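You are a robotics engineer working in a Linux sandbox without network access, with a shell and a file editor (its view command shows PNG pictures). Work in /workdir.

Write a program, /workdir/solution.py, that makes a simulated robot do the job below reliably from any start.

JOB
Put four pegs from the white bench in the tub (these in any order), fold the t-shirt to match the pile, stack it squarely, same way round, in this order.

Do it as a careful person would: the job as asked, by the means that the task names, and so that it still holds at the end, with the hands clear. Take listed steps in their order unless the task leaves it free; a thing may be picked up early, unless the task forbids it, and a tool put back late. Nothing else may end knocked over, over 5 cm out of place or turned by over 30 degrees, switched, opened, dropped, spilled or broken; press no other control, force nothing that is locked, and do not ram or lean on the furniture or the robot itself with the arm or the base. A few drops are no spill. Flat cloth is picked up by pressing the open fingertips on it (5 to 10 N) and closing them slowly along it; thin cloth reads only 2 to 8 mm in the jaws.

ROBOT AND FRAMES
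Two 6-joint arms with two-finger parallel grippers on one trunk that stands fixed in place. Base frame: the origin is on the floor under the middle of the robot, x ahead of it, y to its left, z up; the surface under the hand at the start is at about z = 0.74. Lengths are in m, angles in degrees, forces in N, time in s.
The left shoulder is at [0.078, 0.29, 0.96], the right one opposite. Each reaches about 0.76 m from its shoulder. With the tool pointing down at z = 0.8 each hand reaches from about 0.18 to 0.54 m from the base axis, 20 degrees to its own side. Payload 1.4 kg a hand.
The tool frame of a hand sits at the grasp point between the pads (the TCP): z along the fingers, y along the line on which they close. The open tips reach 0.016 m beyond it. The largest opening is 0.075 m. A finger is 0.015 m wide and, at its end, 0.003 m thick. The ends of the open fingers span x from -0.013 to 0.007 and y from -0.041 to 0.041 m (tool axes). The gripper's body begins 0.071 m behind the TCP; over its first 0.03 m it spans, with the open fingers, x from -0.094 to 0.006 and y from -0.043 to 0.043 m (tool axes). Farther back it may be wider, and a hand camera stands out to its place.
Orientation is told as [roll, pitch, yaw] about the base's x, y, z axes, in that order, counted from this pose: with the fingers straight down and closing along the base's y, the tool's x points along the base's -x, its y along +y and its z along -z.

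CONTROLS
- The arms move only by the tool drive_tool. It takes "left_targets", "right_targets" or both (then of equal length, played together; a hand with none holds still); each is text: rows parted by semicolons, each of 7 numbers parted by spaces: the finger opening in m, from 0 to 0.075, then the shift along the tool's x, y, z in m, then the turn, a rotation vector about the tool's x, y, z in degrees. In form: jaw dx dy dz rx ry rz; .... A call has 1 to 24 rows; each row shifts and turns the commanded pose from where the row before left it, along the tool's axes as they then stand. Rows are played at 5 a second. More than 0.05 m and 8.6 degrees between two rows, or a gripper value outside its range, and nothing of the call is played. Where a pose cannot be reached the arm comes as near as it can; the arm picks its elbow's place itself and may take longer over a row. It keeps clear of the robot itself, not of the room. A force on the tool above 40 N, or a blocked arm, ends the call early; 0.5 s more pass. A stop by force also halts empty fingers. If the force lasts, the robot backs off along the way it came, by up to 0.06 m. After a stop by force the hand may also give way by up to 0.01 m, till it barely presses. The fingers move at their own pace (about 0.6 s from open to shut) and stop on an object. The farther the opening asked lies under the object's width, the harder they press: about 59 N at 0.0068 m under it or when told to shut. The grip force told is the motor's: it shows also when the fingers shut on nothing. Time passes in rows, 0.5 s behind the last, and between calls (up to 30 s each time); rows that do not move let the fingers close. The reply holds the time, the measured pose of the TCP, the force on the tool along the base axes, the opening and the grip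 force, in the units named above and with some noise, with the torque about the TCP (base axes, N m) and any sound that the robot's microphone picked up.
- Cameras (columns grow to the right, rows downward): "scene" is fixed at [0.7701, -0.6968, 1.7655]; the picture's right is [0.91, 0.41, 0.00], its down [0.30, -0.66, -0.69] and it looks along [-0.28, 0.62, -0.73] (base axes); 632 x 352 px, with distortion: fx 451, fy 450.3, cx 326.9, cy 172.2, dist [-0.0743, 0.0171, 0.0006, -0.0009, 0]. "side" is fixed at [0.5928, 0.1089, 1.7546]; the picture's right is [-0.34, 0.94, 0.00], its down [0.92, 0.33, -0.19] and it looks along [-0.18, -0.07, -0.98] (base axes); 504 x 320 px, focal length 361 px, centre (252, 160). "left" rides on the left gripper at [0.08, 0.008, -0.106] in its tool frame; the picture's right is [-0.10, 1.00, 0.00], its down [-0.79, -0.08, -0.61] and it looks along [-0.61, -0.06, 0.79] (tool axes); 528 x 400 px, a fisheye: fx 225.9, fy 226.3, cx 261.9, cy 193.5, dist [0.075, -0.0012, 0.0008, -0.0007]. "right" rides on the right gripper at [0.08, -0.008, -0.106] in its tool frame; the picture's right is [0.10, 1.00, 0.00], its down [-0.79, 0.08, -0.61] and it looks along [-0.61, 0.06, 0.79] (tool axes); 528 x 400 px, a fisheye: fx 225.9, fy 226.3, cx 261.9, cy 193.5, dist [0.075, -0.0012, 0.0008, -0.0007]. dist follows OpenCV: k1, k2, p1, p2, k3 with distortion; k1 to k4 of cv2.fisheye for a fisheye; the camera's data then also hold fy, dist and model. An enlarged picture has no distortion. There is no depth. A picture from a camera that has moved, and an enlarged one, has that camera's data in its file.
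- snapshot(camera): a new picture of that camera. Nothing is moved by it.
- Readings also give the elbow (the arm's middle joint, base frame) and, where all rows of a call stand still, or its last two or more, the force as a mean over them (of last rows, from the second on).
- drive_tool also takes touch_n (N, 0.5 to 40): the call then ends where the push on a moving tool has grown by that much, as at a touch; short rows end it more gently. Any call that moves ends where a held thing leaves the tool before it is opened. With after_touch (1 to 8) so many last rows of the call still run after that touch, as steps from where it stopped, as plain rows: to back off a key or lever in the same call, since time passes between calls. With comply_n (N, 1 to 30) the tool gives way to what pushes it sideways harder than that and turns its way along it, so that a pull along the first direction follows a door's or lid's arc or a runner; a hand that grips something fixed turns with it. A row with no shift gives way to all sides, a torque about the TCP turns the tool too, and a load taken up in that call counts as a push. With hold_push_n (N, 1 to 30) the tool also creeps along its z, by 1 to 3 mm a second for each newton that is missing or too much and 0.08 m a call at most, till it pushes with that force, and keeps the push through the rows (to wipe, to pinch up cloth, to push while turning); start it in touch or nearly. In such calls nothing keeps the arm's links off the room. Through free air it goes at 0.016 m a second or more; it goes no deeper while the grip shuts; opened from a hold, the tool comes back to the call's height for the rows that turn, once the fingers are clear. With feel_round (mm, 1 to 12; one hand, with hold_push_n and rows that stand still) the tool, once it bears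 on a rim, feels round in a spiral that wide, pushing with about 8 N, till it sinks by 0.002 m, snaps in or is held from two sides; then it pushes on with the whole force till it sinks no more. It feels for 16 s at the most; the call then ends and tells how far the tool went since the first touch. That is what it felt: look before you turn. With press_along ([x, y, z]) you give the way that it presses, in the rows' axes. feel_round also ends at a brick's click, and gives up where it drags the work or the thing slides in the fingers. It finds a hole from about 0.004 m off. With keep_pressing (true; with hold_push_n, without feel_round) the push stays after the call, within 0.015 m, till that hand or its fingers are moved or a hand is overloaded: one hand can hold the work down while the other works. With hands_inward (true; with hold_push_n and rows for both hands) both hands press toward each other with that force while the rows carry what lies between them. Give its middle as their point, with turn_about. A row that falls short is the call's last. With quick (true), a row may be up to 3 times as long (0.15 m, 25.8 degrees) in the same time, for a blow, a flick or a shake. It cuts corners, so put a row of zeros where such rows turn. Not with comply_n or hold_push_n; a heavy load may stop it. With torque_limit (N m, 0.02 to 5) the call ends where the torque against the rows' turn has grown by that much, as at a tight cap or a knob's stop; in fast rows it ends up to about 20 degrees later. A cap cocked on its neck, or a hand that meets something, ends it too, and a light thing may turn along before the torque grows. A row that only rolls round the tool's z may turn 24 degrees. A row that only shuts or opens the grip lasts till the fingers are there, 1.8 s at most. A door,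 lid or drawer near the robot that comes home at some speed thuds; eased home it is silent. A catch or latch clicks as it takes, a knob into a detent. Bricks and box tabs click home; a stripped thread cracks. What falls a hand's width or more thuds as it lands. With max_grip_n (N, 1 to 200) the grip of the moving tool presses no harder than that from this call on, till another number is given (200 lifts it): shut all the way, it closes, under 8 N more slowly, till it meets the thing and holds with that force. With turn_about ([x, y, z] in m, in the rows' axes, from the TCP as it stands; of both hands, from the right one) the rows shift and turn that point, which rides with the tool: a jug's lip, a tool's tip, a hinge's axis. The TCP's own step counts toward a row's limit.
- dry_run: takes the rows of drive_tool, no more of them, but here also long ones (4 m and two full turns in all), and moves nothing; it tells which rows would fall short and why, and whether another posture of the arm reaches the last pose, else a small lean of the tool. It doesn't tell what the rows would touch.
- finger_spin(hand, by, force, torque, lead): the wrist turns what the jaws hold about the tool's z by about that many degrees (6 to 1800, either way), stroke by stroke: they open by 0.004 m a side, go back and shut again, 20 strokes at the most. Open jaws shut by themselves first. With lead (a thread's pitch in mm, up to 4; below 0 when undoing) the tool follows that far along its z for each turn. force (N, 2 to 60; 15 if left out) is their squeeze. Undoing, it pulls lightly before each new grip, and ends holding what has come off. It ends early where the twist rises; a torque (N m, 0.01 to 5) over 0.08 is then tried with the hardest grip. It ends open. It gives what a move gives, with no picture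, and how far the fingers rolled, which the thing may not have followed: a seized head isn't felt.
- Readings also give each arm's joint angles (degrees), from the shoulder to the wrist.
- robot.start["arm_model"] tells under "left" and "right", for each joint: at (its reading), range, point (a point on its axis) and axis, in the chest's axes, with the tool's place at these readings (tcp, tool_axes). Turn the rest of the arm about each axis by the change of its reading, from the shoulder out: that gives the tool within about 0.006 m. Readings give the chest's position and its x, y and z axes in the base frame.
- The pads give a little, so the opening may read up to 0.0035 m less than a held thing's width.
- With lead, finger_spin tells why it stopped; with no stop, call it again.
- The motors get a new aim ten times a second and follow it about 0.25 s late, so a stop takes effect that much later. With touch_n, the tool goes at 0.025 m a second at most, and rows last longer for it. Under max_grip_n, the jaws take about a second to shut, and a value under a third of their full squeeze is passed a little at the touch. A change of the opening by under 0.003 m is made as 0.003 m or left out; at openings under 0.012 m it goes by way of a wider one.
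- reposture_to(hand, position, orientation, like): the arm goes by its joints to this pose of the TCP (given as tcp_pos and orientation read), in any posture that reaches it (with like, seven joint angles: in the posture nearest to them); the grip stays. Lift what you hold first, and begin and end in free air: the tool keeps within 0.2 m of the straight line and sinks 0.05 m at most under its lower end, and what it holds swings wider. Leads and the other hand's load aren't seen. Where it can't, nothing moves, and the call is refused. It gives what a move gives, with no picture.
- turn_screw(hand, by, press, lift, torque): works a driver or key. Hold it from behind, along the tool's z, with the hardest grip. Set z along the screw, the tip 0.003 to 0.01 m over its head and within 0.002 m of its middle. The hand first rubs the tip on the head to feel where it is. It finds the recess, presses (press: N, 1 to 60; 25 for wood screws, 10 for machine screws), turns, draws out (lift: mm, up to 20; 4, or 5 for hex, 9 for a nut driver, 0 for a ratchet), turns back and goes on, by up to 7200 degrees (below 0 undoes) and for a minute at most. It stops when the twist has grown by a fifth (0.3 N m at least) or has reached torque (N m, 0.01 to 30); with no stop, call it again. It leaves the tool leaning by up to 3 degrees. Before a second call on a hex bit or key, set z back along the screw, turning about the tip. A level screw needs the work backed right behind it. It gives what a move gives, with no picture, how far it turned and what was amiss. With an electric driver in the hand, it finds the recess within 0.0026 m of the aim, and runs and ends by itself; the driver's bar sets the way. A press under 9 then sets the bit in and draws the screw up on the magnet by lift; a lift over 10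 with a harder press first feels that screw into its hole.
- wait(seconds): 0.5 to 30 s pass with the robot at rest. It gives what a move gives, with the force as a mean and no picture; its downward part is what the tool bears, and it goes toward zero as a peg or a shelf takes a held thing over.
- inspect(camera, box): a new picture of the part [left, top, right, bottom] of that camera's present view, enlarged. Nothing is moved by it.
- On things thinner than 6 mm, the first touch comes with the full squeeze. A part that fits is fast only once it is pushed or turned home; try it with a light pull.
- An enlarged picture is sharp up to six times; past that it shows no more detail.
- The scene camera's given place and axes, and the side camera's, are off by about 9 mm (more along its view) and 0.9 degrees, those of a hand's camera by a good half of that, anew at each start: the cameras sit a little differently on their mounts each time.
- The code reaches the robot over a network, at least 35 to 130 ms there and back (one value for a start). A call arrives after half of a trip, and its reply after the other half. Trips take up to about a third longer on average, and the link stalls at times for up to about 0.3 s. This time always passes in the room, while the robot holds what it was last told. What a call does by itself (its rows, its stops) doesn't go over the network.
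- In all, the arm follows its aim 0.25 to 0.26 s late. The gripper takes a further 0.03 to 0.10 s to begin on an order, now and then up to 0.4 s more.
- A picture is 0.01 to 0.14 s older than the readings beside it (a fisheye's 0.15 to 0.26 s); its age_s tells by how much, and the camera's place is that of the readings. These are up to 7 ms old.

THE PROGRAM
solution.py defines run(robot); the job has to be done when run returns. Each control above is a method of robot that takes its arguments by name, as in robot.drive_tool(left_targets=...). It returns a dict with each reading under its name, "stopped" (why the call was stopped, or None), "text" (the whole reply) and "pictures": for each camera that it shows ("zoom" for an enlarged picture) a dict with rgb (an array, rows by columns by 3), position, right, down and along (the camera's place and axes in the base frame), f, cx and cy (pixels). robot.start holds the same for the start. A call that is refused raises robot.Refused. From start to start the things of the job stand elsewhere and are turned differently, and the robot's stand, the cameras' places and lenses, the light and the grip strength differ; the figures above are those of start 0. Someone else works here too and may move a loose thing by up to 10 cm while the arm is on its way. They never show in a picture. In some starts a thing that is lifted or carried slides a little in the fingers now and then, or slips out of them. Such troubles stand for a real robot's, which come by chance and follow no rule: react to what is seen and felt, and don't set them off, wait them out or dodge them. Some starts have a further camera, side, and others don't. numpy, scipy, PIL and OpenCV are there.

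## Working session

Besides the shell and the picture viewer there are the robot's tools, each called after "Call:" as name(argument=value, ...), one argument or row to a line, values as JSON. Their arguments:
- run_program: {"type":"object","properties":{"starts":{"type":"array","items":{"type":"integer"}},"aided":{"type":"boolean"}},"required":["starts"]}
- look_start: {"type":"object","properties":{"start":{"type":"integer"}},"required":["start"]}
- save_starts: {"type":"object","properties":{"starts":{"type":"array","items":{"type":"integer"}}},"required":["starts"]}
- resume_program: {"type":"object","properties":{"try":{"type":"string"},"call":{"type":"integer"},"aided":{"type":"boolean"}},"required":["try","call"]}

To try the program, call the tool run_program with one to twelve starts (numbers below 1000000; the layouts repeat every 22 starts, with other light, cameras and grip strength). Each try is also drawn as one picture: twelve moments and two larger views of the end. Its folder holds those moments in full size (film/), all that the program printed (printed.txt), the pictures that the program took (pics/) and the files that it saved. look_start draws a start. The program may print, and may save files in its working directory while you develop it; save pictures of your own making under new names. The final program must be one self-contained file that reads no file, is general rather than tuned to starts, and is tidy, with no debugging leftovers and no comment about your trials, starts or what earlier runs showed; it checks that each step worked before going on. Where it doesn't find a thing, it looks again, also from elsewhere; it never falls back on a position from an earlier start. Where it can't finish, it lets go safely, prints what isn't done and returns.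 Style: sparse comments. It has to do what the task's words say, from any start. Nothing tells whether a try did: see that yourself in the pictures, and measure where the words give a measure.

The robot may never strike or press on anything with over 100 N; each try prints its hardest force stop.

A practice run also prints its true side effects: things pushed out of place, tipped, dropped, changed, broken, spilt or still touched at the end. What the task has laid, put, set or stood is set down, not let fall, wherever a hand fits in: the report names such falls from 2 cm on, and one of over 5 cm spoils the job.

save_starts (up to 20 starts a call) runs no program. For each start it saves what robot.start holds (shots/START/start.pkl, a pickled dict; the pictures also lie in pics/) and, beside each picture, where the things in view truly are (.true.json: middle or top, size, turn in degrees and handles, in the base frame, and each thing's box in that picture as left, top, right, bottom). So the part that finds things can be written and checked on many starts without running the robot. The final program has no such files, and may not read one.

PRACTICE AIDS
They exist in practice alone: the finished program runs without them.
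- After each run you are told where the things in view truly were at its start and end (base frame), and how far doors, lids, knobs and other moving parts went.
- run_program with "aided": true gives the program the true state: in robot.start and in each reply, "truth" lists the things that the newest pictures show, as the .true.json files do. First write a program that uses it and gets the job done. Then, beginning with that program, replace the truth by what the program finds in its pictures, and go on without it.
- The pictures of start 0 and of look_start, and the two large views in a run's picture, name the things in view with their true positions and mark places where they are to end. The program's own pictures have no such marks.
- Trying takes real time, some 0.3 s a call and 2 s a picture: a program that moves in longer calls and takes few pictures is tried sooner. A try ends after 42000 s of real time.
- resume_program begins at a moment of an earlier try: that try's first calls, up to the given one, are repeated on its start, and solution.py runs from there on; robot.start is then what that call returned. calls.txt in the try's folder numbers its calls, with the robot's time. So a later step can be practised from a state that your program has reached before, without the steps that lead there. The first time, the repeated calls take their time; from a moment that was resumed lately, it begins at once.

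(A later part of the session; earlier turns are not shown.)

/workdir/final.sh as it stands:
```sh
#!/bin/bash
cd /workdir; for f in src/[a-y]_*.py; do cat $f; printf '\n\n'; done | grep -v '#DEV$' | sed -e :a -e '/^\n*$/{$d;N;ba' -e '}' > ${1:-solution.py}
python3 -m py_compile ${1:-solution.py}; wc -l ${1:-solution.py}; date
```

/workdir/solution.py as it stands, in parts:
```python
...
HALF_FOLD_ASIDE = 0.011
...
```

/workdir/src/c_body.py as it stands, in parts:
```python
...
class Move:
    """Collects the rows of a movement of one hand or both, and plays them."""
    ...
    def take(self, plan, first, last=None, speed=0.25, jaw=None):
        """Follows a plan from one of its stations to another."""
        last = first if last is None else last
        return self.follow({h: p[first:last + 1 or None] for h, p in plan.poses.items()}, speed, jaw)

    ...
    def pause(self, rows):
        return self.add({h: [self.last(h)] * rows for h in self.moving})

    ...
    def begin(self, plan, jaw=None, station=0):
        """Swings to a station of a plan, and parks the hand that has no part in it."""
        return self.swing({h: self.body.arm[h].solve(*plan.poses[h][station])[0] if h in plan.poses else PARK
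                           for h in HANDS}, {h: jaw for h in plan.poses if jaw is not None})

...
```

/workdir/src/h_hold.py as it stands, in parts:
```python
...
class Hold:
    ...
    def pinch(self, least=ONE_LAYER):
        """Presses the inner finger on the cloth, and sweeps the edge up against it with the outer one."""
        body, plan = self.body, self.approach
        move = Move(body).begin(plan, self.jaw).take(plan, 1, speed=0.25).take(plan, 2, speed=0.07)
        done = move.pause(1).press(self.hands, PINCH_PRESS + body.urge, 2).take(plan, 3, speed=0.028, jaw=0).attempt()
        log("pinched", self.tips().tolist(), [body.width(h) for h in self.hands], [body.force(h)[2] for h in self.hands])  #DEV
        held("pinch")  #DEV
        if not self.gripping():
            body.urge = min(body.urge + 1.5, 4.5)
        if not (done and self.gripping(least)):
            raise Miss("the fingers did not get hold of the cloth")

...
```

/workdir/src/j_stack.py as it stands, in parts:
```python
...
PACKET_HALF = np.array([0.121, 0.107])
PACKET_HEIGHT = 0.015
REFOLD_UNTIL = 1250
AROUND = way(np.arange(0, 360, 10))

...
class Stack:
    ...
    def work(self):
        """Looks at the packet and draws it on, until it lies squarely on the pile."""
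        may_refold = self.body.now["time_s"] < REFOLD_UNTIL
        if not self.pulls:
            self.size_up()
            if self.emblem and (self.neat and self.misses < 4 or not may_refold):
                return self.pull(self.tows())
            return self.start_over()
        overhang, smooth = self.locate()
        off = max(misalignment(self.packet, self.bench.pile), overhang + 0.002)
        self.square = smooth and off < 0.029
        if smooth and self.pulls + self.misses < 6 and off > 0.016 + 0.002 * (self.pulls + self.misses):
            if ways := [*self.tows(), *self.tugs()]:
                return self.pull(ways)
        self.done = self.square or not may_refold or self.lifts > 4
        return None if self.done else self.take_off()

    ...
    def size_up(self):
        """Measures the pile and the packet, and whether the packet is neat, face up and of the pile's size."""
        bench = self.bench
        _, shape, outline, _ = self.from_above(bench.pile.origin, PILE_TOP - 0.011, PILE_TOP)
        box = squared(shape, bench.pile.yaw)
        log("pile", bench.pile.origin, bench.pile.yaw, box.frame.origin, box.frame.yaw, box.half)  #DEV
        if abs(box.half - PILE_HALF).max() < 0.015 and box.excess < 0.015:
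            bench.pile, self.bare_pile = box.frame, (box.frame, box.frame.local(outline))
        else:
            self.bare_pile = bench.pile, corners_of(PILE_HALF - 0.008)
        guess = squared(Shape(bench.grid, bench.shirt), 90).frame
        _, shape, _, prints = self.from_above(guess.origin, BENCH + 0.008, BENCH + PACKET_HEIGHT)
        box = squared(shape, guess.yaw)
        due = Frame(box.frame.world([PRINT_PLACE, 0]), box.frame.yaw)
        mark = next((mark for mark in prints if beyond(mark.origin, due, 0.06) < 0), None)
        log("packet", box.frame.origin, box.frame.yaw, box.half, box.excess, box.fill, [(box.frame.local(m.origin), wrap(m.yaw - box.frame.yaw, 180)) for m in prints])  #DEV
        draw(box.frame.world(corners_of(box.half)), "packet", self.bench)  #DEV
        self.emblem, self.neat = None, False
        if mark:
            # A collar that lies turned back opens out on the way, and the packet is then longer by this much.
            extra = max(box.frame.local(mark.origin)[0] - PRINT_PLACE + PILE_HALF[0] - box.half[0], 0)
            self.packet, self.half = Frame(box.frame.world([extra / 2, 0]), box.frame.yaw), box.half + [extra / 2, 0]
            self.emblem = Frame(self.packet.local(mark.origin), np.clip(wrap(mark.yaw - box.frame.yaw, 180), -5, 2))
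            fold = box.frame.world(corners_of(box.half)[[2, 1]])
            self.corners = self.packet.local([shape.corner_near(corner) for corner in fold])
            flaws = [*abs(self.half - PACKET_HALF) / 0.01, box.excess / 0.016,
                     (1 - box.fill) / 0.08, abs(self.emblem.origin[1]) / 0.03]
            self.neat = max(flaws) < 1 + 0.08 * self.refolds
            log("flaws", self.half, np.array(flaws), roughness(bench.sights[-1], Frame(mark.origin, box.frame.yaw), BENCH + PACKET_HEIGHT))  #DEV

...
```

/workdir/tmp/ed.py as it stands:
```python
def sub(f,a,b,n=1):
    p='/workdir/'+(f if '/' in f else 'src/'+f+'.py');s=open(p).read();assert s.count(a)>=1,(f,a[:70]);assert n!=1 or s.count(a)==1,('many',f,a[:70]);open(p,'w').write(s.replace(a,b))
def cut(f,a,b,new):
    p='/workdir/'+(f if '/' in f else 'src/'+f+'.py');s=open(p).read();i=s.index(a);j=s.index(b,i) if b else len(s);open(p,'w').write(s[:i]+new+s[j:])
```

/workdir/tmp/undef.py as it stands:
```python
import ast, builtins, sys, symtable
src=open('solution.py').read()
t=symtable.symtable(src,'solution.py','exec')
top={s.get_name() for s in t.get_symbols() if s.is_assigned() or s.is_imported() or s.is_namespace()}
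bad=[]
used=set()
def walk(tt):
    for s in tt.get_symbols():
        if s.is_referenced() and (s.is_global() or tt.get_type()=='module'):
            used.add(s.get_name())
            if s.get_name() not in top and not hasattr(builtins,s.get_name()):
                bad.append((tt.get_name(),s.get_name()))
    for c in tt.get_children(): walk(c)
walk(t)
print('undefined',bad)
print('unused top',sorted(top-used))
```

```bash
cd /workdir; cat src/c_body.py
```

```text
# ---------------------------------------------------------------- motion

# How firmly a hand's yaw, lean and sideways tilt are held to the wish, per degree.
LOOSE = (0.004, 0.008, 0.008)
LEVEL = (0.03, 0.02, 0.6)
SQUARE = (0.1, 0.02, 0.3)
SUPPLE = (0.04, 0.025, 0.025)
STIFF = (0.2, 0.1, 0.1)
RIGID = (0.6, 0.6, 0.6)
PARK = np.array([26.0, -32, 66, 83, 70, 83])
TRUNK_HALF = np.array([0.167, 0.42])
TRUNK_HEIGHTS = (0.82, 0.86)

# A place for the fingertips, with the yaw and slant wished there and the tie to the station before.
Station = namedtuple("Station", "tip yaw firm tie slant", defaults=(LOOSE, SUPPLE, (0, 0)))
Plan = namedtuple("Plan", "cost poses")
Row = namedtuple("Row", "pos axes jaw press", defaults=(0,))


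def tool_axes(angles):
    yaw, lean, tilt = np.moveaxis(np.asarray(angles, float), -1, 0)
    return turn(UP * yaw[..., None]) @ turn(np.stack([tilt, -lean, 0 * yaw], -1)) @ DOWNWARD


def tip_of(pose):
    return pose[0] + TIP * pose[1][:, 2]


def yaw_of(pose):
    return heading(pose[1][:, 1]) - 90


def apart(a, b):
    """For each ball of a, its gap to the nearest ball of b."""
    p, q = a[..., :3], np.swapaxes(b[..., :3], -1, -2)
    squares = (p * p).sum(-1)[..., None] + (q * q).sum(-2)[..., None, :] - 2 * p @ q
    return (np.sqrt(np.maximum(squares, 0)) - b[..., None, :, 3]).min(-1) - a[..., 3]


def strain_of(slack, softness):
    """Grows smoothly as a limit is neared."""
    excess = (2 - slack) / softness
    return 0.6 * (np.log1p(np.exp(np.clip(excess, -12, 12))) + np.maximum(excess - 12, 0))


def off_box(balls, frame, half, low, high):
    """The gap between each ball and an upright box."""
    x, y, z, radius = np.moveaxis(balls, -1, 0)
    (c, s), dx, dy = frame.axes[0], x - frame.origin[0], y - frame.origin[1]
    off = np.array([abs(c * dx + s * dy) - half[0], abs(c * dy - s * dx) - half[1], np.maximum(low - z, z - high)])
    return np.sqrt((np.maximum(off, 0) ** 2).sum(0)) + np.minimum(off.max(0), 0) - radius


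def off_trunk(balls, arm):
    """The gap between each ball of an arm and the trunk, its post, or the arm's own shoulder."""
    middle, numbers = Frame((0, 0), 0), np.arange(balls.shape[-2])
    shoulder = off_box(balls, Frame(arm.base, 0), (0.05, 0.06), TRUNK_HEIGHTS[1], 1.0)
    # The camera is kept out from under the trunk too, as it would pass through it on the way there.
    low = np.where(np.isin(numbers, CAMERA_BALLS), BENCH, TRUNK_HEIGHTS[0])
    return np.min([off_box(balls, middle, TRUNK_HALF, low, TRUNK_HEIGHTS[1]),
                   off_box(balls, middle, (0.04, 0.04), 0.9, 2.0),
                   np.where(numbers > 9, shoulder, 1)], 0)


class Room:
    """What the arms have to keep clear of: the bench, the wall on the left, and upright boxes."""

    def __init__(self):
        self.wall, self.boxes = 0.47, {}

    def clearance(self, balls):
        _, y, z, radius = np.moveaxis(balls, -1, 0)
        pressed_in = np.maximum(BENCH - (z - radius)[..., -2:].min(-1, keepdims=True), 0)
        return np.min([z + pressed_in - BENCH - radius, self.wall - y - radius,
                       *(off_box(balls, *box) for box in self.boxes.values())], 0)


class Body:
    """The two arms: where they truly are, and how they can get to other places."""

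    def __init__(self, robot):
        self.robot = robot
        self.now = robot.start
        self.room = Room()
        chest = np.array(self.now["chest position"], float)
        self.arm, self.model = ({h: Arm(self.now["arm_model"][h], chest) for h in HANDS} for _ in range(2))
        self.order = {h: self.reading(h) for h in HANDS}
        self.row = {h: Row(*self.pose(h), OPEN) for h in HANDS}
        self.aim = {h: self.joints(h) for h in HANDS}
        self.picked_at = dict(self.row)
        self.unsure, self.caution, self.urge = set(), 0.0, 0.0

    def reading(self, hand):
        angles = self.now[hand + "_orientation"]
        return (np.array(self.now[hand + "_tcp_pos"], float),
                Rotation.from_euler("xyz", angles, degrees=True).as_matrix() @ DOWNWARD)

    def joints(self, hand):
        return self.model[hand].solve(*self.reading(hand))[0]

    def pose(self, hand):
        return self.arm[hand].forward(self.joints(hand))

    def tip(self, hand):
        return tip_of(self.pose(hand))

    def width(self, hand):
        return self.now[hand + "_gripper_width"]

    def force(self, hand):
        return np.array(self.now[hand + "_contact_force"], float)

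    def call(self, control, **arguments):
        try:
            self.now = {**self.now, **getattr(self.robot, control)(**arguments)}
        except self.robot.Refused as refusal:
            raise Failure("the robot refused a call (%s)" % refusal) from refusal

    def gaps(self, joints, jaws):
        """For each arm named, the room that its balls leave to the other arm, the trunk and the things around."""
        balls = {h: self.arm[h].balls(joints[h] if h in joints else PARK, jaws[h]) for h in HANDS}
        return {h: (apart(balls[h], balls[OTHER[h]]) - self.caution, off_trunk(balls[h], self.arm[h]) - self.caution,
                    self.room.clearance(balls[h])) for h in joints}

    def slack(self, hands, tips, angles, jaw):
        """How far these poses are from every limit; one unit is a degree or 2 mm."""
        axes = tool_axes(angles)
        solved = {h: self.arm[h].solve(tips[:, i] - TIP * axes[..., i, :, 2], axes[..., i, :, :])
                  for i, h in enumerate(hands)}
        parts = [room - 3 for _, room in solved.values()]
        joints = {h: q for h, (q, _) in solved.items()}
        for other, trunk, around in self.gaps(joints, dict.fromkeys(HANDS, jaw)).values():
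            parts += [(other[..., :-4] - 0.016) * 500, (trunk - 0.002) * 500, (around[..., :-4] - 0.005) * 500]
        return np.concatenate(parts, -1)

    def first_guesses(self, hand, stations, flips):
        """Wished and trial angles of one hand, for each way round that it may be turned."""
        arm, tips = self.arm[hand], np.array([s.tip for s in stations])
        out, leans = arm.bearing(tips), np.arange(5.0, 110, 5)[:, None]
        for flip in flips:
            yaw = np.array([s.yaw for s in stations], float)
            off = wrap((yaw - out).mean() + flip)
            yaw += off - (yaw - out).mean()
            if abs(off) < 125 or len(flips) == 1:
                start = out + np.clip(yaw - out, -100, 100)
                trial = np.dstack([start + 0 * leans, leans[..., None] * way(out - start)])
                axes = tool_axes(trial)
                room = arm.solve(tips - TIP * axes[..., 2], axes)[1].min(-1)
                slants = [Frame((0, 0), angle).local(s.slant) for angle, s in zip(yaw, stations)]
                yield np.c_[yaw, slants], trial[np.minimum(room, 7).argmax(0), np.arange(len(yaw))]

    def plan(self, paths, jaw=0.05, flips=(0, 180)):
        """Poses through the stations of each hand, the other being parked; None if there are none."""
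        hands = list(paths)
        tips, firm, tie = (np.stack([[s[k] for s in paths[h]] for h in hands], 1).astype(float) for k in (0, 2, 3))
        if max(norm(tips[:, i, :2] - self.arm[h].base).max() for i, h in enumerate(hands)) > 0.76:
            return None
        guesses = list(itertools.product(*(self.first_guesses(h, paths[h], flips) for h in hands)))
        count, size = len(tips), 3 * len(hands)
        wish, x = np.array(guesses).transpose(2, 0, 3, 1, 4).reshape(2, -1, count * size)
        steps = tie.reshape(-1, 1)[size:] * (np.eye(count * size)[size:] - np.eye(count * size)[:-size])
        spring = np.diag(firm.ravel() ** 2) + steps.T @ steps
        nudges = np.vstack([np.zeros(size), 0.1 * np.eye(size)]).reshape(-1, 1, 1, len(hands), 3)
        best, lowest = None, np.full(len(x), np.inf)
        for stride in np.geomspace(22, 1.5, 20):
            slack = self.slack(hands, tips, x.reshape(-1, count, len(hands), 3) + nudges, jaw)
            strain = strain_of(slack, max(stride / 4, 1))
            pull = (x - wish) @ spring
            cost = (pull * (x - wish)).sum(1) + (strain_of(slack[0], 1) ** 2).sum((1, 2))
            for k in np.flatnonzero(slack[0].min((1, 2)) > -0.5):
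                if best is None or cost[k] < best[0]:
                    best = cost[k], x[k].copy()
            slope = (strain[1:] - strain[0]).transpose(1, 2, 0, 3) / 0.1
            matrix = np.tile(spring + 2e-4 * np.eye(count * size), (len(x), 1, 1))
            for k in range(count):
                part = slice(k * size, (k + 1) * size)
                matrix[:, part, part] += slope[:, k] @ np.swapaxes(slope[:, k], 1, 2)
            step = np.linalg.solve(matrix, (pull + apply(slope, strain[0]).reshape(len(x), -1))[..., None])[..., 0]
            x = x - step * np.minimum(1, stride / (abs(step).max(1, keepdims=True) + 1e-9))
            lowest = np.minimum(lowest, cost)
            going = (abs(step).max(1) > 0.7) & ((stride > 10) | (lowest < 3 * (best[0] if best else 100) + 5))
            x, wish, lowest = x[going], wish[going], lowest[going]
            if not len(x):
                break
        if best is None or best[0] > 150:
            return None
        axes = tool_axes(best[1].reshape(count, -1, 3))
        return Plan(best[0], {h: list(zip(tips[:, i] - TIP * axes[:, i, :, 2], axes[:, i]))
                              for i, h in enumerate(hands)})

    def drive(self, rows, **options):
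        """One call with rows for one hand or both; tells whether all of them ran."""
        order, last, aim = dict(self.order), dict(self.row), dict(self.aim)
        for hand, path in rows.items():
            arm, text = self.arm[hand], []
            aims = arm.solve(np.array([row.pos for row in path]), np.array([row.axes for row in path]))[0]
            aims = np.clip(aims, arm.range[:, 0] + 1, arm.range[:, 1] - 1)
            leads = [row.press * arm.pressing(q) if row.press else 0 * q for row, q in zip(path, aims)]
            for pos, axes, row in zip(*self.model[hand].forward(aims + leads), path):
                last_pos, last_axes = order[hand]
                shift, spin = last_axes.T @ (pos - last_pos), turn_of(last_axes.T @ axes)
                if norm(shift) > 0.0499 or norm(spin) > 8.55:
                    options["quick"] = True
                if last[hand].jaw and not row.jaw:
                    self.picked_at[hand] = row
                order[hand], last[hand] = (pos, axes), row
                text.append(" ".join("%.5f" % v for v in (row.jaw, *shift, *spin)))
            aim[hand] = aims[-1]
            _S[hand] = aims  #DEV
            options[hand + "_targets"] = "; ".join(text)
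        self.call("drive_tool", **options)
        self.order, self.row, self.aim = order, last, aim
        short = "out of reach" in self.now["text"]
        if short:
            self.unsure |= set(rows)
        if "would meet" in self.now["text"] or "near the" in (self.now["stopped"] or ""):
            self.caution = min(self.caution + 0.003, 0.009)
        if self.now["stopped"] or short:
            log("cut", [(h, self.joints(h), self.arm[h].bias, len(_S[h]), _S[h].round(1).tolist()) for h in rows])  #DEV
            for hand in rows:
                self.stand(hand, self.reading(hand))
            return False
        return True

    def stand(self, hand, pose):
        self.order[hand], self.aim[hand] = pose, self.model[hand].solve(*pose)[0]
        shut = self.now[hand + "_grasp_force"] > 10 and self.width(hand) < 0.025
        self.row[hand] = self.row[hand]._replace(jaw=0 if shut else np.clip(self.width(hand), 0.004, OPEN), press=0)

    def let_go(self):
        """Sets down whatever the hands hold, opens them and draws them clear."""
        holding = [h for h in HANDS if not self.row[h].jaw and self.width(h) > 0.0008]
        if any(self.pose(h)[0][2] > self.picked_at[h].pos[2] + 0.095 for h in holding):
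            together = {h: [Station([0.4, 0.11 * SIGN[h], BENCH + 0.05], 0)] for h in HANDS}
            middle = len(holding) > 1 and self.plan(together)
            back = Plan(0, {h: [(self.picked_at[h].pos + 0.05 * UP, self.picked_at[h].axes)] for h in holding})
            with contextlib.suppress(Failure):
                Move(self).begin(middle or back).attempt()
        move = Move(self).press(holding, 0)
        down = {h: [(at(move.last(h).pos, self.picked_at[h].pos[2] + 0.004), move.last(h).axes)] for h in holding}
        move.follow(down).attempt(touch_n=12)
        low = [h for h in HANDS if self.tip(h)[2] < BENCH + 0.12 or not self.row[h].jaw]
        move = Move(self).press(low, 0).grip(low, 0.03).pause(2)
        move.follow({h: [(pos + [np.clip(0.4 - pos[0], -0.02, 0.03), 0, 0.08], axes)]
                     for h in low for pos, axes, _, _ in [move.last(h)]}, 0.2).attempt(max_grip_n=200)

    def park(self):
        """Takes both hands up and back, where they hide nothing and see the whole bench."""
        for _ in range(3):
            with contextlib.suppress(Failure):
                if Move(self).park().attempt():
                    break
        else:
            self.unsure = set(HANDS)
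        for hand in sorted(self.unsure):
            pos, axes = self.model[hand].forward(PARK)
            angles = Rotation.from_matrix(axes @ DOWNWARD).as_euler("xyz", degrees=True)
            with contextlib.suppress(Failure):
                self.call("reposture_to", hand=hand, position=pos.tolist(), orientation=angles.tolist(),
                          like=np.insert(PARK, 2, 0).tolist())
                self.stand(hand, self.reading(hand) if self.now["stopped"] else (pos, axes))
                self.unsure.remove(hand)


class Move:
    """Collects the rows of a movement of one hand or both, and plays them."""

    def __init__(self, body):
        self.body = body
        self.rows = {h: [Row(*body.arm[h].forward(body.aim[h]), *body.row[h][2:])] for h in HANDS}
        self.moving = set()

    def last(self, hand):
        return self.rows[hand][-1]

    def add(self, rows):
        self.moving |= set(rows)
        count = max(map(len, rows.values()), default=0)
        for hand in HANDS:
            self.rows[hand] += rows.get(hand, [self.last(hand)] * count)
        return self

    def follow(self, paths, speed=0.25, jaw=None):
        """Straight lines through the poses of each hand, kept in step; the fingers go to an opening meanwhile."""
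        if not paths:
            return self
        first = {h: self.last(h) for h in paths}
        pos, axes = ({h: np.array([p[k] for p in [first[h], *path]]) for h, path in paths.items()} for k in (0, 1))
        spins = {h: turn_of(np.swapaxes(a[:-1], 1, 2) @ a[1:]) for h, a in axes.items()}
        opening = {h: 0 if jaw is None else jaw - first[h].jaw for h in paths}
        effort = np.max([np.maximum(np.maximum(norm(np.diff(pos[h], axis=0)), abs(opening[h]) / 2) * 5 / speed,
                                    norm(spins[h]) / min(8 + 40 * speed, 24)) for h in paths], 0)
        done = np.r_[0, np.cumsum(effort + 1e-9)]
        shares = np.linspace(0, 1, max(int(done[-1] + 0.97), 1) + 1)[1:]
        marks = np.interp(shares * done[-1], done, np.arange(len(done)))
        legs = np.minimum(marks.astype(int), len(effort) - 1)
        return self.add({h: [Row(pos[h][k] + part * (pos[h][k + 1] - pos[h][k]), axes[h][k] @ turn(part * spins[h][k]),
                                 first[h].jaw + share * opening[h], first[h].press)
                             for k, part, share in zip(legs, marks - legs, shares)] for h in paths})

    def take(self, plan, first, last=None, speed=0.25, jaw=None):
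        """Follows a plan from one of its stations to another."""
        last = first if last is None else last
        return self.follow({h: p[first:last + 1 or None] for h, p in plan.poses.items()}, speed, jaw)

    def grip(self, hands, jaw, rows=1):
        """Works the fingers over so many rows; the slight jiggle keeps these rows short."""
        shares = np.linspace(0, 1, rows + 1)[1:]
        return self.add({h: [Row(pos + UP * 2e-4 * (k % 2 - 0.5), axes, was + (jaw - was) * share, press)
                             for k, share in enumerate(shares)] for h in hands
                             for pos, axes, was, press in [self.last(h)]})

    def press(self, hands, force, rows=1):
        """Changes the force with which the fingertips bear on what is under them."""
        return self.add({h: [self.last(h)._replace(press=press)
                             for press in np.linspace(self.last(h).press, force, rows + 1)[1:]]
                         for h in hands})

    def pause(self, rows):
        return self.add({h: [self.last(h)] * rows for h in self.moving})

    def swing(self, goals, jaws=()):
        """Takes the hands by their joints to these joint angles, bending round what is in the way."""
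        body, share = self.body, np.linspace(0, 1, 21)[:, None]
        first = {h: body.arm[h].solve(*self.last(h)[:2])[0] for h in HANDS}
        jaws = {h: jaws[h] if h in jaws else self.last(h).jaw for h in HANDS}
        goals = {h: q for h, q in goals.items() if abs(q - first[h]).max() > 0.3 or jaws[h] != self.last(h).jaw}
        if not goals:
            return self
        dice, best = np.random.default_rng(0), (-np.inf, None)
        for sizes in (np.zeros(5), np.linspace(4, 20, 25), np.linspace(15, 45, 50)):
            ways, stagger = dict(first), np.resize([0, 0.25, -0.25, 0.5, -0.5], (len(sizes), 1, 1)) * (len(goals) - 1)
            for h, goal in goals.items():
                done = np.clip((share - np.maximum(SIGN[h] * stagger, 0)) / (1 - abs(stagger)), 0, 1)
                bulge = dice.normal([-0.2, -0.5, 0, -0.2, 0, 0], [0.6, 0.4, 0.6, 0.6, 0.4, 0.4], (len(sizes), 1, 6))
                ways[h] = first[h] + (goal - first[h]) * done + bulge * sizes[:, None, None] * np.sin(np.pi * done)
                ways[h] = np.clip(ways[h], body.arm[h].range[:, 0] + [1, 1, 8, 1, 1, 1], body.arm[h].range[:, 1] - 1)
            gaps = body.gaps(ways, jaws)
            ahead = [body.arm[h].outreach(ways[h])[..., None] - 0.03 for h in goals]
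            gaps = np.concatenate([gap for h in goals for gap in gaps[h]] + ahead, -1)
            grown = 0.1 * np.maximum(share - abs(stagger), 0)
            need = np.minimum(np.minimum(gaps[:, :1] + grown, gaps[:, -1:] + grown[:, ::-1]), 0.035)
            spare = np.minimum((gaps - need).min((1, 2)) + 0.012, 0)
            if spare.max() > best[0]:
                best = spare.max(), {h: ways[h][spare.argmax()] for h in goals}
            if best[0] >= 0:
                break
        if sizes[0] > 10: log("swing", best[0])  #DEV
        if best[0] < -0.02:
            raise Failure("there is no clear way for the arm")
        effort = 1e-9
        for h, q in best[1].items():
            pos, axes = body.arm[h].forward(q)
            spins = turn_of(np.swapaxes(axes[:-1], 1, 2) @ axes[1:])
            room = norm(np.maximum(abs(pos[1:]) - [*TRUNK_HALF, TRUNK_HEIGHTS[1]], 0))
            stride = np.interp(room - 5 * body.caution, [0.08, 0.18], [0.04, 0.12])
            effort = np.maximum(effort, np.max([norm(np.diff(pos, axis=0)) / stride, norm(spins) / 22,
                                                abs(np.diff(q, axis=0)).max(1) / 20], 0))
        done = np.r_[0, np.cumsum(effort)]
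        pace = np.r_[0.6, np.ones(max(int(np.ceil(done[-1] - 1.5)), 0)), 0.65, 0.25]
        marks = np.cumsum(pace) * done[-1] / pace.sum()
        return self.add({h: [Row(*pose, jaws[h]) for pose in zip(*body.arm[h].forward(
            np.array([np.interp(marks, done, column) for column in q.T]).T))] for h, q in best[1].items()})

    def begin(self, plan, jaw=None, station=0):
        """Swings to a station of a plan, and parks the hand that has no part in it."""
        return self.swing({h: self.body.arm[h].solve(*plan.poses[h][station])[0] if h in plan.poses else PARK
                           for h in HANDS}, {h: jaw for h in plan.poses if jaw is not None})

    def park(self):
        return self.swing(dict.fromkeys(HANDS, PARK), {h: 0.015 for h in HANDS if self.last(h).jaw}).pause(1)

    def attempt(self, **options):
        count = len(self.rows["left"]) - 1
        return not count or all(self.body.drive({h: [self.rows[h][k] for k in part] for h in self.moving}, **options)
                                for part in np.array_split(np.arange(1, count + 1), -(-count // 24)))

    def play(self, **options):
        if not self.attempt(**options):
            raise Failure("a movement was stopped (%s)" % (self.body.now["stopped"] or "out of reach"))
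```

```bash
cd /workdir; cp -r src old/src_043; python3 - <<'E'
exec(open('/workdir/tmp/ed.py').read())
sub('j_stack','overhang + 0.002)\n        self.square = smooth and off < 0.029','overhang - 0.002)\n        self.square = smooth and off < 0.027')
sub('j_stack','self.pulls + self.misses < 6 and','self.pulls + self.misses < 5 and')
sub('j_stack','abs(self.emblem.origin[1]) / 0.03]','abs(self.emblem.origin[1] - PRINT_ASIDE) / 0.021]')
sub('j_stack','PACKET_HEIGHT = 0.015\n','PACKET_HEIGHT = 0.015\nPRINT_ASIDE = 0.014\n')
sub('h_hold','Move(body).begin(plan, self.jaw).take(plan, 1, speed=0.25)','Move(body).begin(plan, self.jaw).pause(1).take(plan, 1, speed=0.25)')
E
grep -n "PRINT_PLACE\|PRINT_ASIDE\|HALF_FOLD_ASIDE" src/*.py; cat src/i_shirt.py; grep -h "flaws\|^.*packet " runs/043_start*/printed.txt | head -60
```

```text
src/e_bench.py:8:PRINT_PLACE = -0.04
src/e_bench.py:155:        printed = beyond(points, Frame((PRINT_PLACE, 0), 0), (0.058, 0.07)) < 0
src/e_bench.py:172:            guesses = [Frame(f.origin - PRINT_PLACE * way(f.yaw + side), f.yaw + side)
src/i_shirt.py:15:HALF_FOLD_ASIDE = 0.011
src/i_shirt.py:215:            ends = np.c_[-HALF_FOLD_SHORT - frame.local(points)[:, 0], HALF_FOLD_ASIDE + 1.06 * (sides - sides.mean())]
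src/j_stack.py:14:PRINT_ASIDE = 0.014
src/j_stack.py:133:        due = Frame(box.frame.world([PRINT_PLACE, 0]), box.frame.yaw)
src/j_stack.py:140:            extra = max(box.frame.local(mark.origin)[0] - PRINT_PLACE + PILE_HALF[0] - box.half[0], 0)
src/j_stack.py:146:                     (1 - box.fill) / 0.08, abs(self.emblem.origin[1] - PRINT_ASIDE) / 0.021]
# ---------------------------------------------------------------- spreading and folding

HANG = np.array([0.47, 1.23])
WIDEST = 0.54
WIPE = 0.03
HEM_SWIVEL = -8.0
# Where a side fold is held: so far along the hem from its corner, and along the shoulder from the neck.
CREASE_GRIPS = np.array([0.047, 0.065])
# With one side folded in: how far the other hem corner, neck point and sleeve tip lie from the crease, and the leeway.
FROM_CREASE = np.array([[0.268, 0.151, 0.353], [0.026, 0.023, 0.032]])
FOLDED_WIDTH = 0.203
# The fold takes up some cloth, so the shoulders are laid this far short of their mirror image.
HALF_FOLD_SHORT = 0.033
# Towing draws the upper half to the right, so the shoulders are laid this far left of the middle.
HALF_FOLD_ASIDE = 0.011


class Shirt:
    """Takes the shirt from loose, through one side and both sides folded in, to a packet."""

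    def __init__(self, bench):
        self.bench, self.body = bench, bench.body
        self.stage, self.heaped, self.held = "loose", True, None
        self.grips, self.prints = CREASE_GRIPS, [0]
        self.misses = self.creases = 0
        self.dice = np.random.default_rng(0)

    def work(self):
        """One step, chosen by how the shirt lies after the last one."""
        shape, stage = Shape(self.bench.grid, self.bench.shirt), self.stage
        self.stage, self.heaped = "loose", bool(shape.area < 0.045)
        self.prints.append(self.print_area())
        try:
            if stage == "one side" and (found := self.one_side_in(shape)):
                self.fold_far_side(shape, *found)
            elif stage == "strip" and (found := self.strip(shape)):
                self.fold_in_half(shape, found)
            else:
                self.spread(shape)
            self.misses = 0
        except Miss:
            self.misses = (self.misses + 1) % 5
            self.stage = stage if self.misses < 3 else "loose"
            self.prints.pop()
            raise

    def lane(self, creased):
        """The y on which the shirt is laid out, between the pile and the tub."""
        return np.clip(self.bench.pile.world(corners_of(PILE_HALF))[:, 1].max() + 0.3, -0.04 * creased, 0.05)

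    def print_area(self):
        grid = Grid((0.2, -0.4), (0.85, 0.4), 0.005)
        white, ochre = (footprint(self.bench.sights, colour, grid, [BENCH + 0.008]) for colour in ("white", "ochre"))
        inner = self.bench.grid.sample(morph(self.bench.shirt, cv2.MORPH_ERODE, 5), grid.xy) > 0.5
        return ((white + ochre > 0.5) & inner).sum() * grid.step ** 2

    def just_held(self, pair):
        return self.held is not None and norm(pair[:, None] - self.held).min(1).max() < 0.075

    def inset(self):
        """How far inside the edge the cloth is pinched; deeper after each miss, and on a heap."""
        return INSET + 0.008 * min(self.misses + self.heaped, 2)

    def choices(self, shape):
        """Kinds of hold with the pinches for the left and the right hand, the most telling first."""
        inset, patient = self.inset(), self.misses < 3
        for side in shape.sides():
            if side.sense < 0 and not self.just_held(side.hem[:1]) and self.creases < 6 and patient:
                pair = [point_on(line, grip) for line, grip in zip(side[1:], self.grips)]
                yield "crease", [Pinch(a - inset * unit(a - b), heading(a - b)) for a, b in (pair, pair[::-1])]
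        pairs = [("hem", pair) for pair in shape.hems() if not self.just_held(pair) and patient]
        laid_by_hem = self.held is not None and 0.26 < norm(self.held[0] - self.held[1]) < 0.38
        if not pairs and laid_by_hem and shape.shoulders_away():
            corner = shape.corner_near(self.held[1])
            for inward, reach in ((0, 0.675), (0.02, 0.665), (0.04, 0.655), (0.06, 0.635)):
                hem = min(shape.points, key=lambda point: norm(point - corner - [0, inward]))
                shoulder = min(shape.points[norm(shape.points - self.body.arm["right"].base) < reach],
                               key=lambda point: norm(Frame(corner, HEM_SWIVEL).local(point) - [0.44, 0.07]))
                yield "side", [shape.pinch(hem, inset), shape.pinch(shoulder, inset)]
        pairs += [("sleeves", pair) for _, pair in sorted(shape.sleeves(), key=lambda sleeve: sleeve[0])
                  if not self.just_held(pair) and patient and not self.heaped]
        doubt = 0.03 * (1 + self.misses)
        edges = sorted(shape.edges(),
                       key=lambda edge: 0.25 * self.just_held(edge[1]) - self.dice.normal(edge[0], doubt))
        for kind, pair in pairs + [("any", pair) for _, pair in edges[:12]]:
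            for order in sorted((1, -1), key=lambda order: abs(swivel(pair[::order]))):
                yield kind, [shape.pinch(corner, inset) for corner in pair[::order]]

    def spread(self, shape):
        """Takes the shirt at two places, lets it hang from them and lays it out.

        Held on the line of a side fold, that side hangs down double and lands folded over the shirt."""
        for kind, pinches in self.choices(shape):
            points, outward = (np.array(column) for column in zip(*pinches))
            if abs(swivel(points)) > 125 or not self.bench.is_free(np.vstack([points, points + INSET * way(outward)])):
                continue
            span = min(norm(points[0] - points[1]) + 0.004, WIDEST)
            place = np.array([HANG[0], self.lane(kind == "crease")])
            height, taut = (1.17, max(span, 0.415)) if kind == "crease" else (HANG[1], span)
            course = [at(points, BENCH + 0.1), abreast((points.mean(0) + place) / 2, 1.02, span, swivel(points) / 2),
                      abreast(place, height, taut)]
            hold = Hold(self.body, pinches, course, inset=self.inset())
            log("choice", kind, points.tolist(), hold.plan and hold.plan.cost)  #DEV
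            if hold.plan:
                draw(points, kind, self.bench)  #DEV
                hold.pinch([TWO_LAYERS if kind == "crease" and self.misses < 2 else ONE_LAYER, ONE_LAYER])
                self.held, self.creases = None, (self.creases + 1) * (kind == "crease")
                hold.lift().take(hold.plan, 0, speed=0.25).take(hold.plan, 1, 2, speed=0.4).play()
                span = self.stretch(hold, place, height, taut)
                held("hang")  #DEV
                self.stage = "one side" if kind == "crease" else "loose"
                return self.lay_out(hold, span, place[1], kind == "crease")
        return self.fetch(shape)

    def fetch(self, shape):
        """Brings a shirt that both hands cannot reach at once to the middle of the bench."""
        for hand in sorted(HANDS, key=lambda h: norm(shape.cells.mean(0) - self.body.arm[h].base)):
            goal = np.array([0.45, -0.1 * SIGN[hand]])
            for point in sorted(shape.points[::5], key=lambda point: norm(point - goal) + self.dice.normal(0, 0.02)):
                pinch = shape.pinch(point, self.inset())
                course = leaving([at([pinch.point], BENCH + 0.2), at([goal], BENCH + 0.15), at([goal], BENCH + 0.03)])
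                if self.bench.is_free([point]) and (hold := Hold(self.body, [pinch], course, [hand], inset=0.042)).plan:
                    draw([pinch.point, goal], "fetch", self.bench)  #DEV
                    hold.pinch()
                    self.held = None
                    return hold.release(hold.lift().take(hold.plan, 0, -3, speed=0.3), hold.plan)
        raise Failure("the shirt is out of reach")

    def stretch(self, hold, place, height, span):
        """Parts the hands until they lag behind, which shows that the cloth is taut; tells that span."""
        while True:
            reached = norm(np.subtract(*hold.tips()))
            log("stretch", span, reached)  #DEV
            if span - reached > 0.016 or span >= WIDEST or not hold.gripping():
                return reached - 0.3 * max(span - reached, 0)
            span += np.interp(span - reached, [0.004, 0.012], [0.06, 0.03])
            Move(self.body).take(hold.onward([abreast(place, height, span)]), 0).play()

    def lay_out(self, hold, span, lane, creased):
        """Lets the shirt hang still at arm's length, and lays it down while drawing back."""
        height, slope, turned = 1.15, (0.25, 0.18), 0
        if span < 0.42 and not creased:
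            height, slope, turned = (1.22, (0.11, 0.035), HEM_SWIVEL) if span < 0.36 else (1.26, (0.09, 0.04), 0)
        farthest = outstretched(self.body, abreast([0, lane], 0, span, turned)[:, 1], height)
        frame = Frame((0, lane), turned)
        frame = Frame((frame.local(farthest)[:, 0].min() / frame.axes[0, 0], lane), turned)
        nearest = max(self.bench.near(lane + np.array([-0.23, 0.23])).max() + 0.04, 0.325 if creased else 0.305)
        end = (nearest - span / 2 * frame.axes[0, 1] - frame.origin[0]) / frame.axes[0, 0]
        profile = (0, height), (-slope[0], height - slope[1]), (end + 0.06, BENCH + 0.07), (end, BENCH + 0.02)
        course = [abreast(frame.world([x, 0]), z, span, turned) for x, z in profile]
        plan = hold.onward(leaving(course, WIPE * creased * unit(course[-1] - course[-1][::-1])[:, :2]))
        self.held = course[-1][:, :2]
        move = Move(self.body).take(plan, 0, speed=0.45).pause(3)
        hold.release(move.take(plan, 1, 2, speed=0.4).take(plan, 3, speed=0.2), plan)

    def one_side_in(self, shape):
        """A frame along the crease, and the open side, if the shirt lies face down with the other side neatly in."""
        side = next((side for side in shape.sides() if side.sense < 0), None)
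        if not side:
            return None
        marks = np.array([side.hem[0], side.shoulder[0], side.shoulder[-1]])
        frame = Frame(marks[0], heading(marks[0] - marks[1]) + 13)
        edge = frame.local(shape.points)
        edge = edge[(edge[:, 1] > 0.18) & (abs(edge[:, 0] + 0.215) < 0.17)]
        if len(edge) < 20 or abs(frame.yaw - 90) > 30:
            return None
        slope, offset = np.polyfit(*edge.T, 1)
        frame = Frame(frame.world([0, offset]), frame.yaw + heading([1, slope]))
        (along, across), marks = frame.local(shape.cells).T, frame.local(marks)
        off, band = -marks[:, 1] - FROM_CREASE[0], along[abs(across + 0.045) < 0.02]
        self.grips = np.clip(self.grips + np.clip(off[:2], -0.015, 0.015) * [0.3, -0.4],
                             CREASE_GRIPS - 0.01, CREASE_GRIPS + 0.01)
        square = abs([band.max(), band.min()] - marks[:2, 0]).max() < 0.027 and np.ptp(band) > 0.435
        face_down = self.prints[-1] < min(0.0006, self.prints[-2] / 2)
        log("one side", off, [band.max(), band.min()] - marks[:2, 0], np.ptp(band), self.prints[-2:])  #DEV
        return (frame, side) if face_down and square and (abs(off) < FROM_CREASE[1]).all() else None

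    def fold_far_side(self, shape, frame, side):
        pinches = [shape.pinch(shape.corner_near(place), self.inset()) for place in (side.hem[0], side.shoulder[-1])]
        grips = frame.local([pinch.point for pinch in pinches])
        crease = np.maximum(-FOLDED_WIDTH, frame.local([side.hem[0], side.shoulder[0]])[:, 1] + [0.052, -0.06])
        ends = np.c_[grips[:, 0], 2 * crease - grips[:, 1] - [0.01, 0.04]]
        first, last = at(frame.world(grips), BENCH + 0.005), at(frame.world(ends), BENCH + np.array([0.022, 0.028]))
        draw(frame.world([[0, 0], [-.46, 0], [-.46, crease[1]], [0, crease[0]]]))  #DEV
        self.fold("strip", self.folds(pinches, arc(first, last, 0.35 * norm(last - first)), LEVEL, self.inset()))

    def folds(self, pinches, course, firm, inset):
        """The holds by which the hands, one way round or the other, can follow the course of a fold."""
        draw([pinch.point for pinch in pinches], "fold", self.bench)  #DEV
        course = np.array(leaving(course, WIPE * unit((course[-1] - course[0])[:, :2])))
        holds = [Hold(self.body, pinches[::order], course[:, ::order], firm=firm, inset=inset)
                 for order in (1, -1) if abs(swivel(course[0, ::order])) < 125]
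        return [hold for hold in holds if hold.plan]

    def fold(self, stage, holds):
        hold = easiest(holds)
        hold.pinch()
        self.stage = stage
        hold.release(hold.lift().take(hold.plan, 0, -3, speed=0.24), hold.plan)

    def strip(self, shape):
        box = squared(shape, 90)
        log("strip", box.frame.origin, box.frame.yaw, box.half, box.excess, box.fill)  #DEV
        return box if (abs(box.half - [0.222, PILE_HALF[1]]) < [0.03, 0.028]).all() and box.excess < 0.04 else None

    def fold_in_half(self, shape, strip):
        """Lays the shoulders over onto the hem."""
        frame, inset = strip.frame, INSET + 0.008
        along, across = frame.local(shape.cells).T
        edges = np.percentile(across[abs(along + strip.half[0] - 0.05) < 0.015], [99, 1])
        for margin, splay, firm in ((0.02, 25, SQUARE), (0.035, 25, SQUARE), (0.02, 0, LEVEL), (0.035, 0, LEVEL)):
            sides = edges + [-margin, margin]
            shoulders = np.array([shape.edge_on(Frame(frame.world([0, side]), frame.yaw + 180)) for side in sides])
            points = shoulders + inset * frame.axes[0]
            ends = np.c_[-HALF_FOLD_SHORT - frame.local(points)[:, 0], HALF_FOLD_ASIDE + 1.06 * (sides - sides.mean())]
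            pinches = [Pinch(point, frame.yaw + 180 + turned) for point, turned in zip(points, (-splay, splay))]
            draw(frame.world(corners_of(strip.half)))  #DEV
            course = arc(at(points, BENCH + 0.005), at(frame.world(ends), BENCH + 0.032), [0.125] * 2)
            if holds := self.folds(pinches, course, firm, inset):
                break
        self.fold("packet", holds)
```

```bash
cd /workdir; ls runs/043_start502 | head -30; grep -c . runs/043_start502/printed.txt; head -c 600 runs/043_start502/printed.txt; grep -l flaws -r runs/043_start502 --include=*.txt --include=*.log
```

```text
calls.txt
film
film.png
log.txt
pics
printed.txt
rec.pkl
solution.py
state.pkl
steps00.pkl
steps01.pkl
steps02.pkl
steps03.pkl
1
The job is done.
runs/043_start502/log.txt
```

```bash
cd /workdir; grep -H "flaws\| packet \[" runs/043_start*/log.txt | cut -c1-230
```

```text
runs/043_start502/log.txt:[238 356s 2763] packet [0.393 0.099] 90.0 [0.118 0.111] 0.004 0.96 [[array([-0.037,  0.025]), -4.9268]]
runs/043_start502/log.txt:[238 356s 2763] flaws [0.12  0.111] [0.126 0.4   0.251 0.5   0.841] 0.0471
runs/043_start503/log.txt:[226 362s 3209] packet [0.405 0.079] 93.0 [0.119 0.11 ] 0.0033 0.9721 [[array([-0.039,  0.007]), -4.0269]]
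runs/043_start503/log.txt:[226 362s 3209] flaws [0.119 0.11 ] [0.209 0.268 0.206 0.348 0.239] 0.047
runs/043_start504/log.txt:[204 329s 3150] packet [0.4   0.068] 93.0 [0.12  0.111] 0.0098 0.9633 [[array([-0.039,  0.018]), -0.3771]]
runs/043_start504/log.txt:[204 329s 3150] flaws [0.12  0.111] [0.111 0.405 0.612 0.459 0.616] 0.0646
runs/043_start505/log.txt:[165 239s 1808] packet [0.398 0.124] 93.0 [0.112 0.114] 0.0083 0.9582 [[array([-0.029,  0.048]), -14.5092]]
runs/043_start505/log.txt:[165 239s 1808] flaws [0.121 0.114] [0.034 0.698 0.516 0.523 1.602] 0.1485
runs/043_start505/log.txt:[310 498s 5009] packet [0.404 0.129] 86.0 [0.119 0.116] 0.0067 0.9486 [[array([-0.042,  0.035]), -8.1004]]
runs/043_start505/log.txt:[310 498s 5009] flaws [0.119 0.116] [0.16  0.922 0.417 0.643 1.163] 0.0516
runs/043_start505/log.txt:[575 952s 8992] packet [0.403 0.101] 89.0 [0.112 0.114] 0.0028 0.9738 [[array([-0.076,  0.03 ]), -15.5762]]
runs/043_start505/log.txt:[575 952s 8992] flaws [0.112 0.114] [0.936 0.702 0.173 0.328 1.007] 0.0474
runs/043_start506/log.txt:[204 318s 2629] packet [0.412 0.073] 90.0 [0.121 0.113] 0.004 0.9677 [[array([-0.037,  0.022]), -2.335]]
runs/043_start506/log.txt:[204 318s 2629] flaws [0.121 0.113] [0.022 0.6   0.25  0.404 0.728] 0.0447
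runs/043_start507/log.txt:[353 612s 6030] packet [0.404 0.074] 93.0 [0.108 0.108] 0.0024 0.9748 [[array([-0.031,  0.023]), -6.4276]]
runs/043_start507/log.txt:[353 612s 6030] flaws [0.117 0.108] [0.375 0.136 0.152 0.315 0.777] 0.1829
runs/043_start508/log.txt:[160 254s 2279] packet [0.406 0.09 ] 93.0 [0.12  0.108] 0.0067 0.9639 [[array([-0.035,  0.01 ]), -2.5684]]
runs/043_start508/log.txt:[160 254s 2279] flaws [0.121 0.108] [0.035 0.102 0.417 0.451 0.339] 0.0807
runs/043_start510/log.txt:[183 279s 2139] packet [0.401 0.057] 92.0 [0.102 0.108] 0.0026 0.9821 [[array([-0.029,  0.011]), -2.0164]]
runs/043_start510/log.txt:[183 279s 2139] flaws [0.116 0.108] [0.532 0.149 0.165 0.224 0.375] 0.1135
runs/043_start511/log.txt:[171 257s 1907] packet [0.407 0.057] 87.0 [0.11 0.11] 0.0029 0.9825 [[array([-0.017,  0.025]), -4.3705]]
runs/043_start511/log.txt:[171 257s 1907] flaws [0.125 0.11 ] [0.415 0.287 0.18  0.218 0.831] 0.1275
runs/043_start516/log.txt:[188 293s 2995] packet [0.412 0.07 ] 91.0 [0.112 0.11 ] 0.0028 0.9778 [[array([-0.028,  0.004]), -4.6635]]
runs/043_start516/log.txt:[188 293s 2995] flaws [0.121 0.11 ] [0.006 0.328 0.173 0.277 0.131] 0.1077
runs/043_start517/log.txt:[229 375s 3970] packet [0.403 0.078] 94.0 [0.119 0.109] 0.0098 0.9525 [[array([-0.031,  0.011]), -2.0565]]
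runs/043_start517/log.txt:[229 375s 3970] flaws [0.123 0.109] [0.192 0.167 0.613 0.594 0.357] 0.0745
runs/043_start521/log.txt:[217 320s 2832] packet [0.417 0.071] 90.0 [0.114 0.111] 0.0075 0.9673 [[array([-0.031,  0.022]), -2.9405]]
runs/043_start521/log.txt:[217 320s 2832] flaws [0.12  0.111] [0.055 0.397 0.469 0.408 0.72 ] 0.1062
```

```bash
cd /workdir; export OPENBLAS_NUM_THREADS=1; python3 - <<'E'
exec(open('/workdir/tmp/ed.py').read())
sub('j_stack','PRINT_ASIDE) / 0.021]','PRINT_ASIDE) / 0.019]')
sub('j_stack','PRINT_ASIDE = 0.014\n','')
sub('j_stack','abs(self.emblem.origin[1] - PRINT_ASIDE) / 0.019]','abs(self.emblem.origin[1] - HALF_FOLD_ASIDE) / 0.022]')
E
./final.sh; python3 - < tmp/undef.py; awk 'length>120' solution.py | wc -l; grep -n "DEV\|log(\|draw(\|truth\|open(\|pickle" solution.py; cp solution.py old/solution_tidy_044.py; cp -r src old/src_044; grep -n "HALF_FOLD_ASIDE" solution.py; python3 -c "
import solution; print('ok')"
```

```text
2121 solution.py
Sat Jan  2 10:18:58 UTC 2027
undefined []
unused top ['run']
0
1881:    return np.percentile(np.hypot(*np.gradient(np.log(shade + 0.01)))[3:-3, 3:-3], 90)
1614:HALF_FOLD_ASIDE = 0.011
1805:            ends = np.c_[-HALF_FOLD_SHORT - frame.local(points)[:, 0], HALF_FOLD_ASIDE + 1.06 * (sides - sides.mean())]
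1952:                     (1 - box.fill) / 0.08, abs(self.emblem.origin[1] - HALF_FOLD_ASIDE) / 0.022]
ok
```

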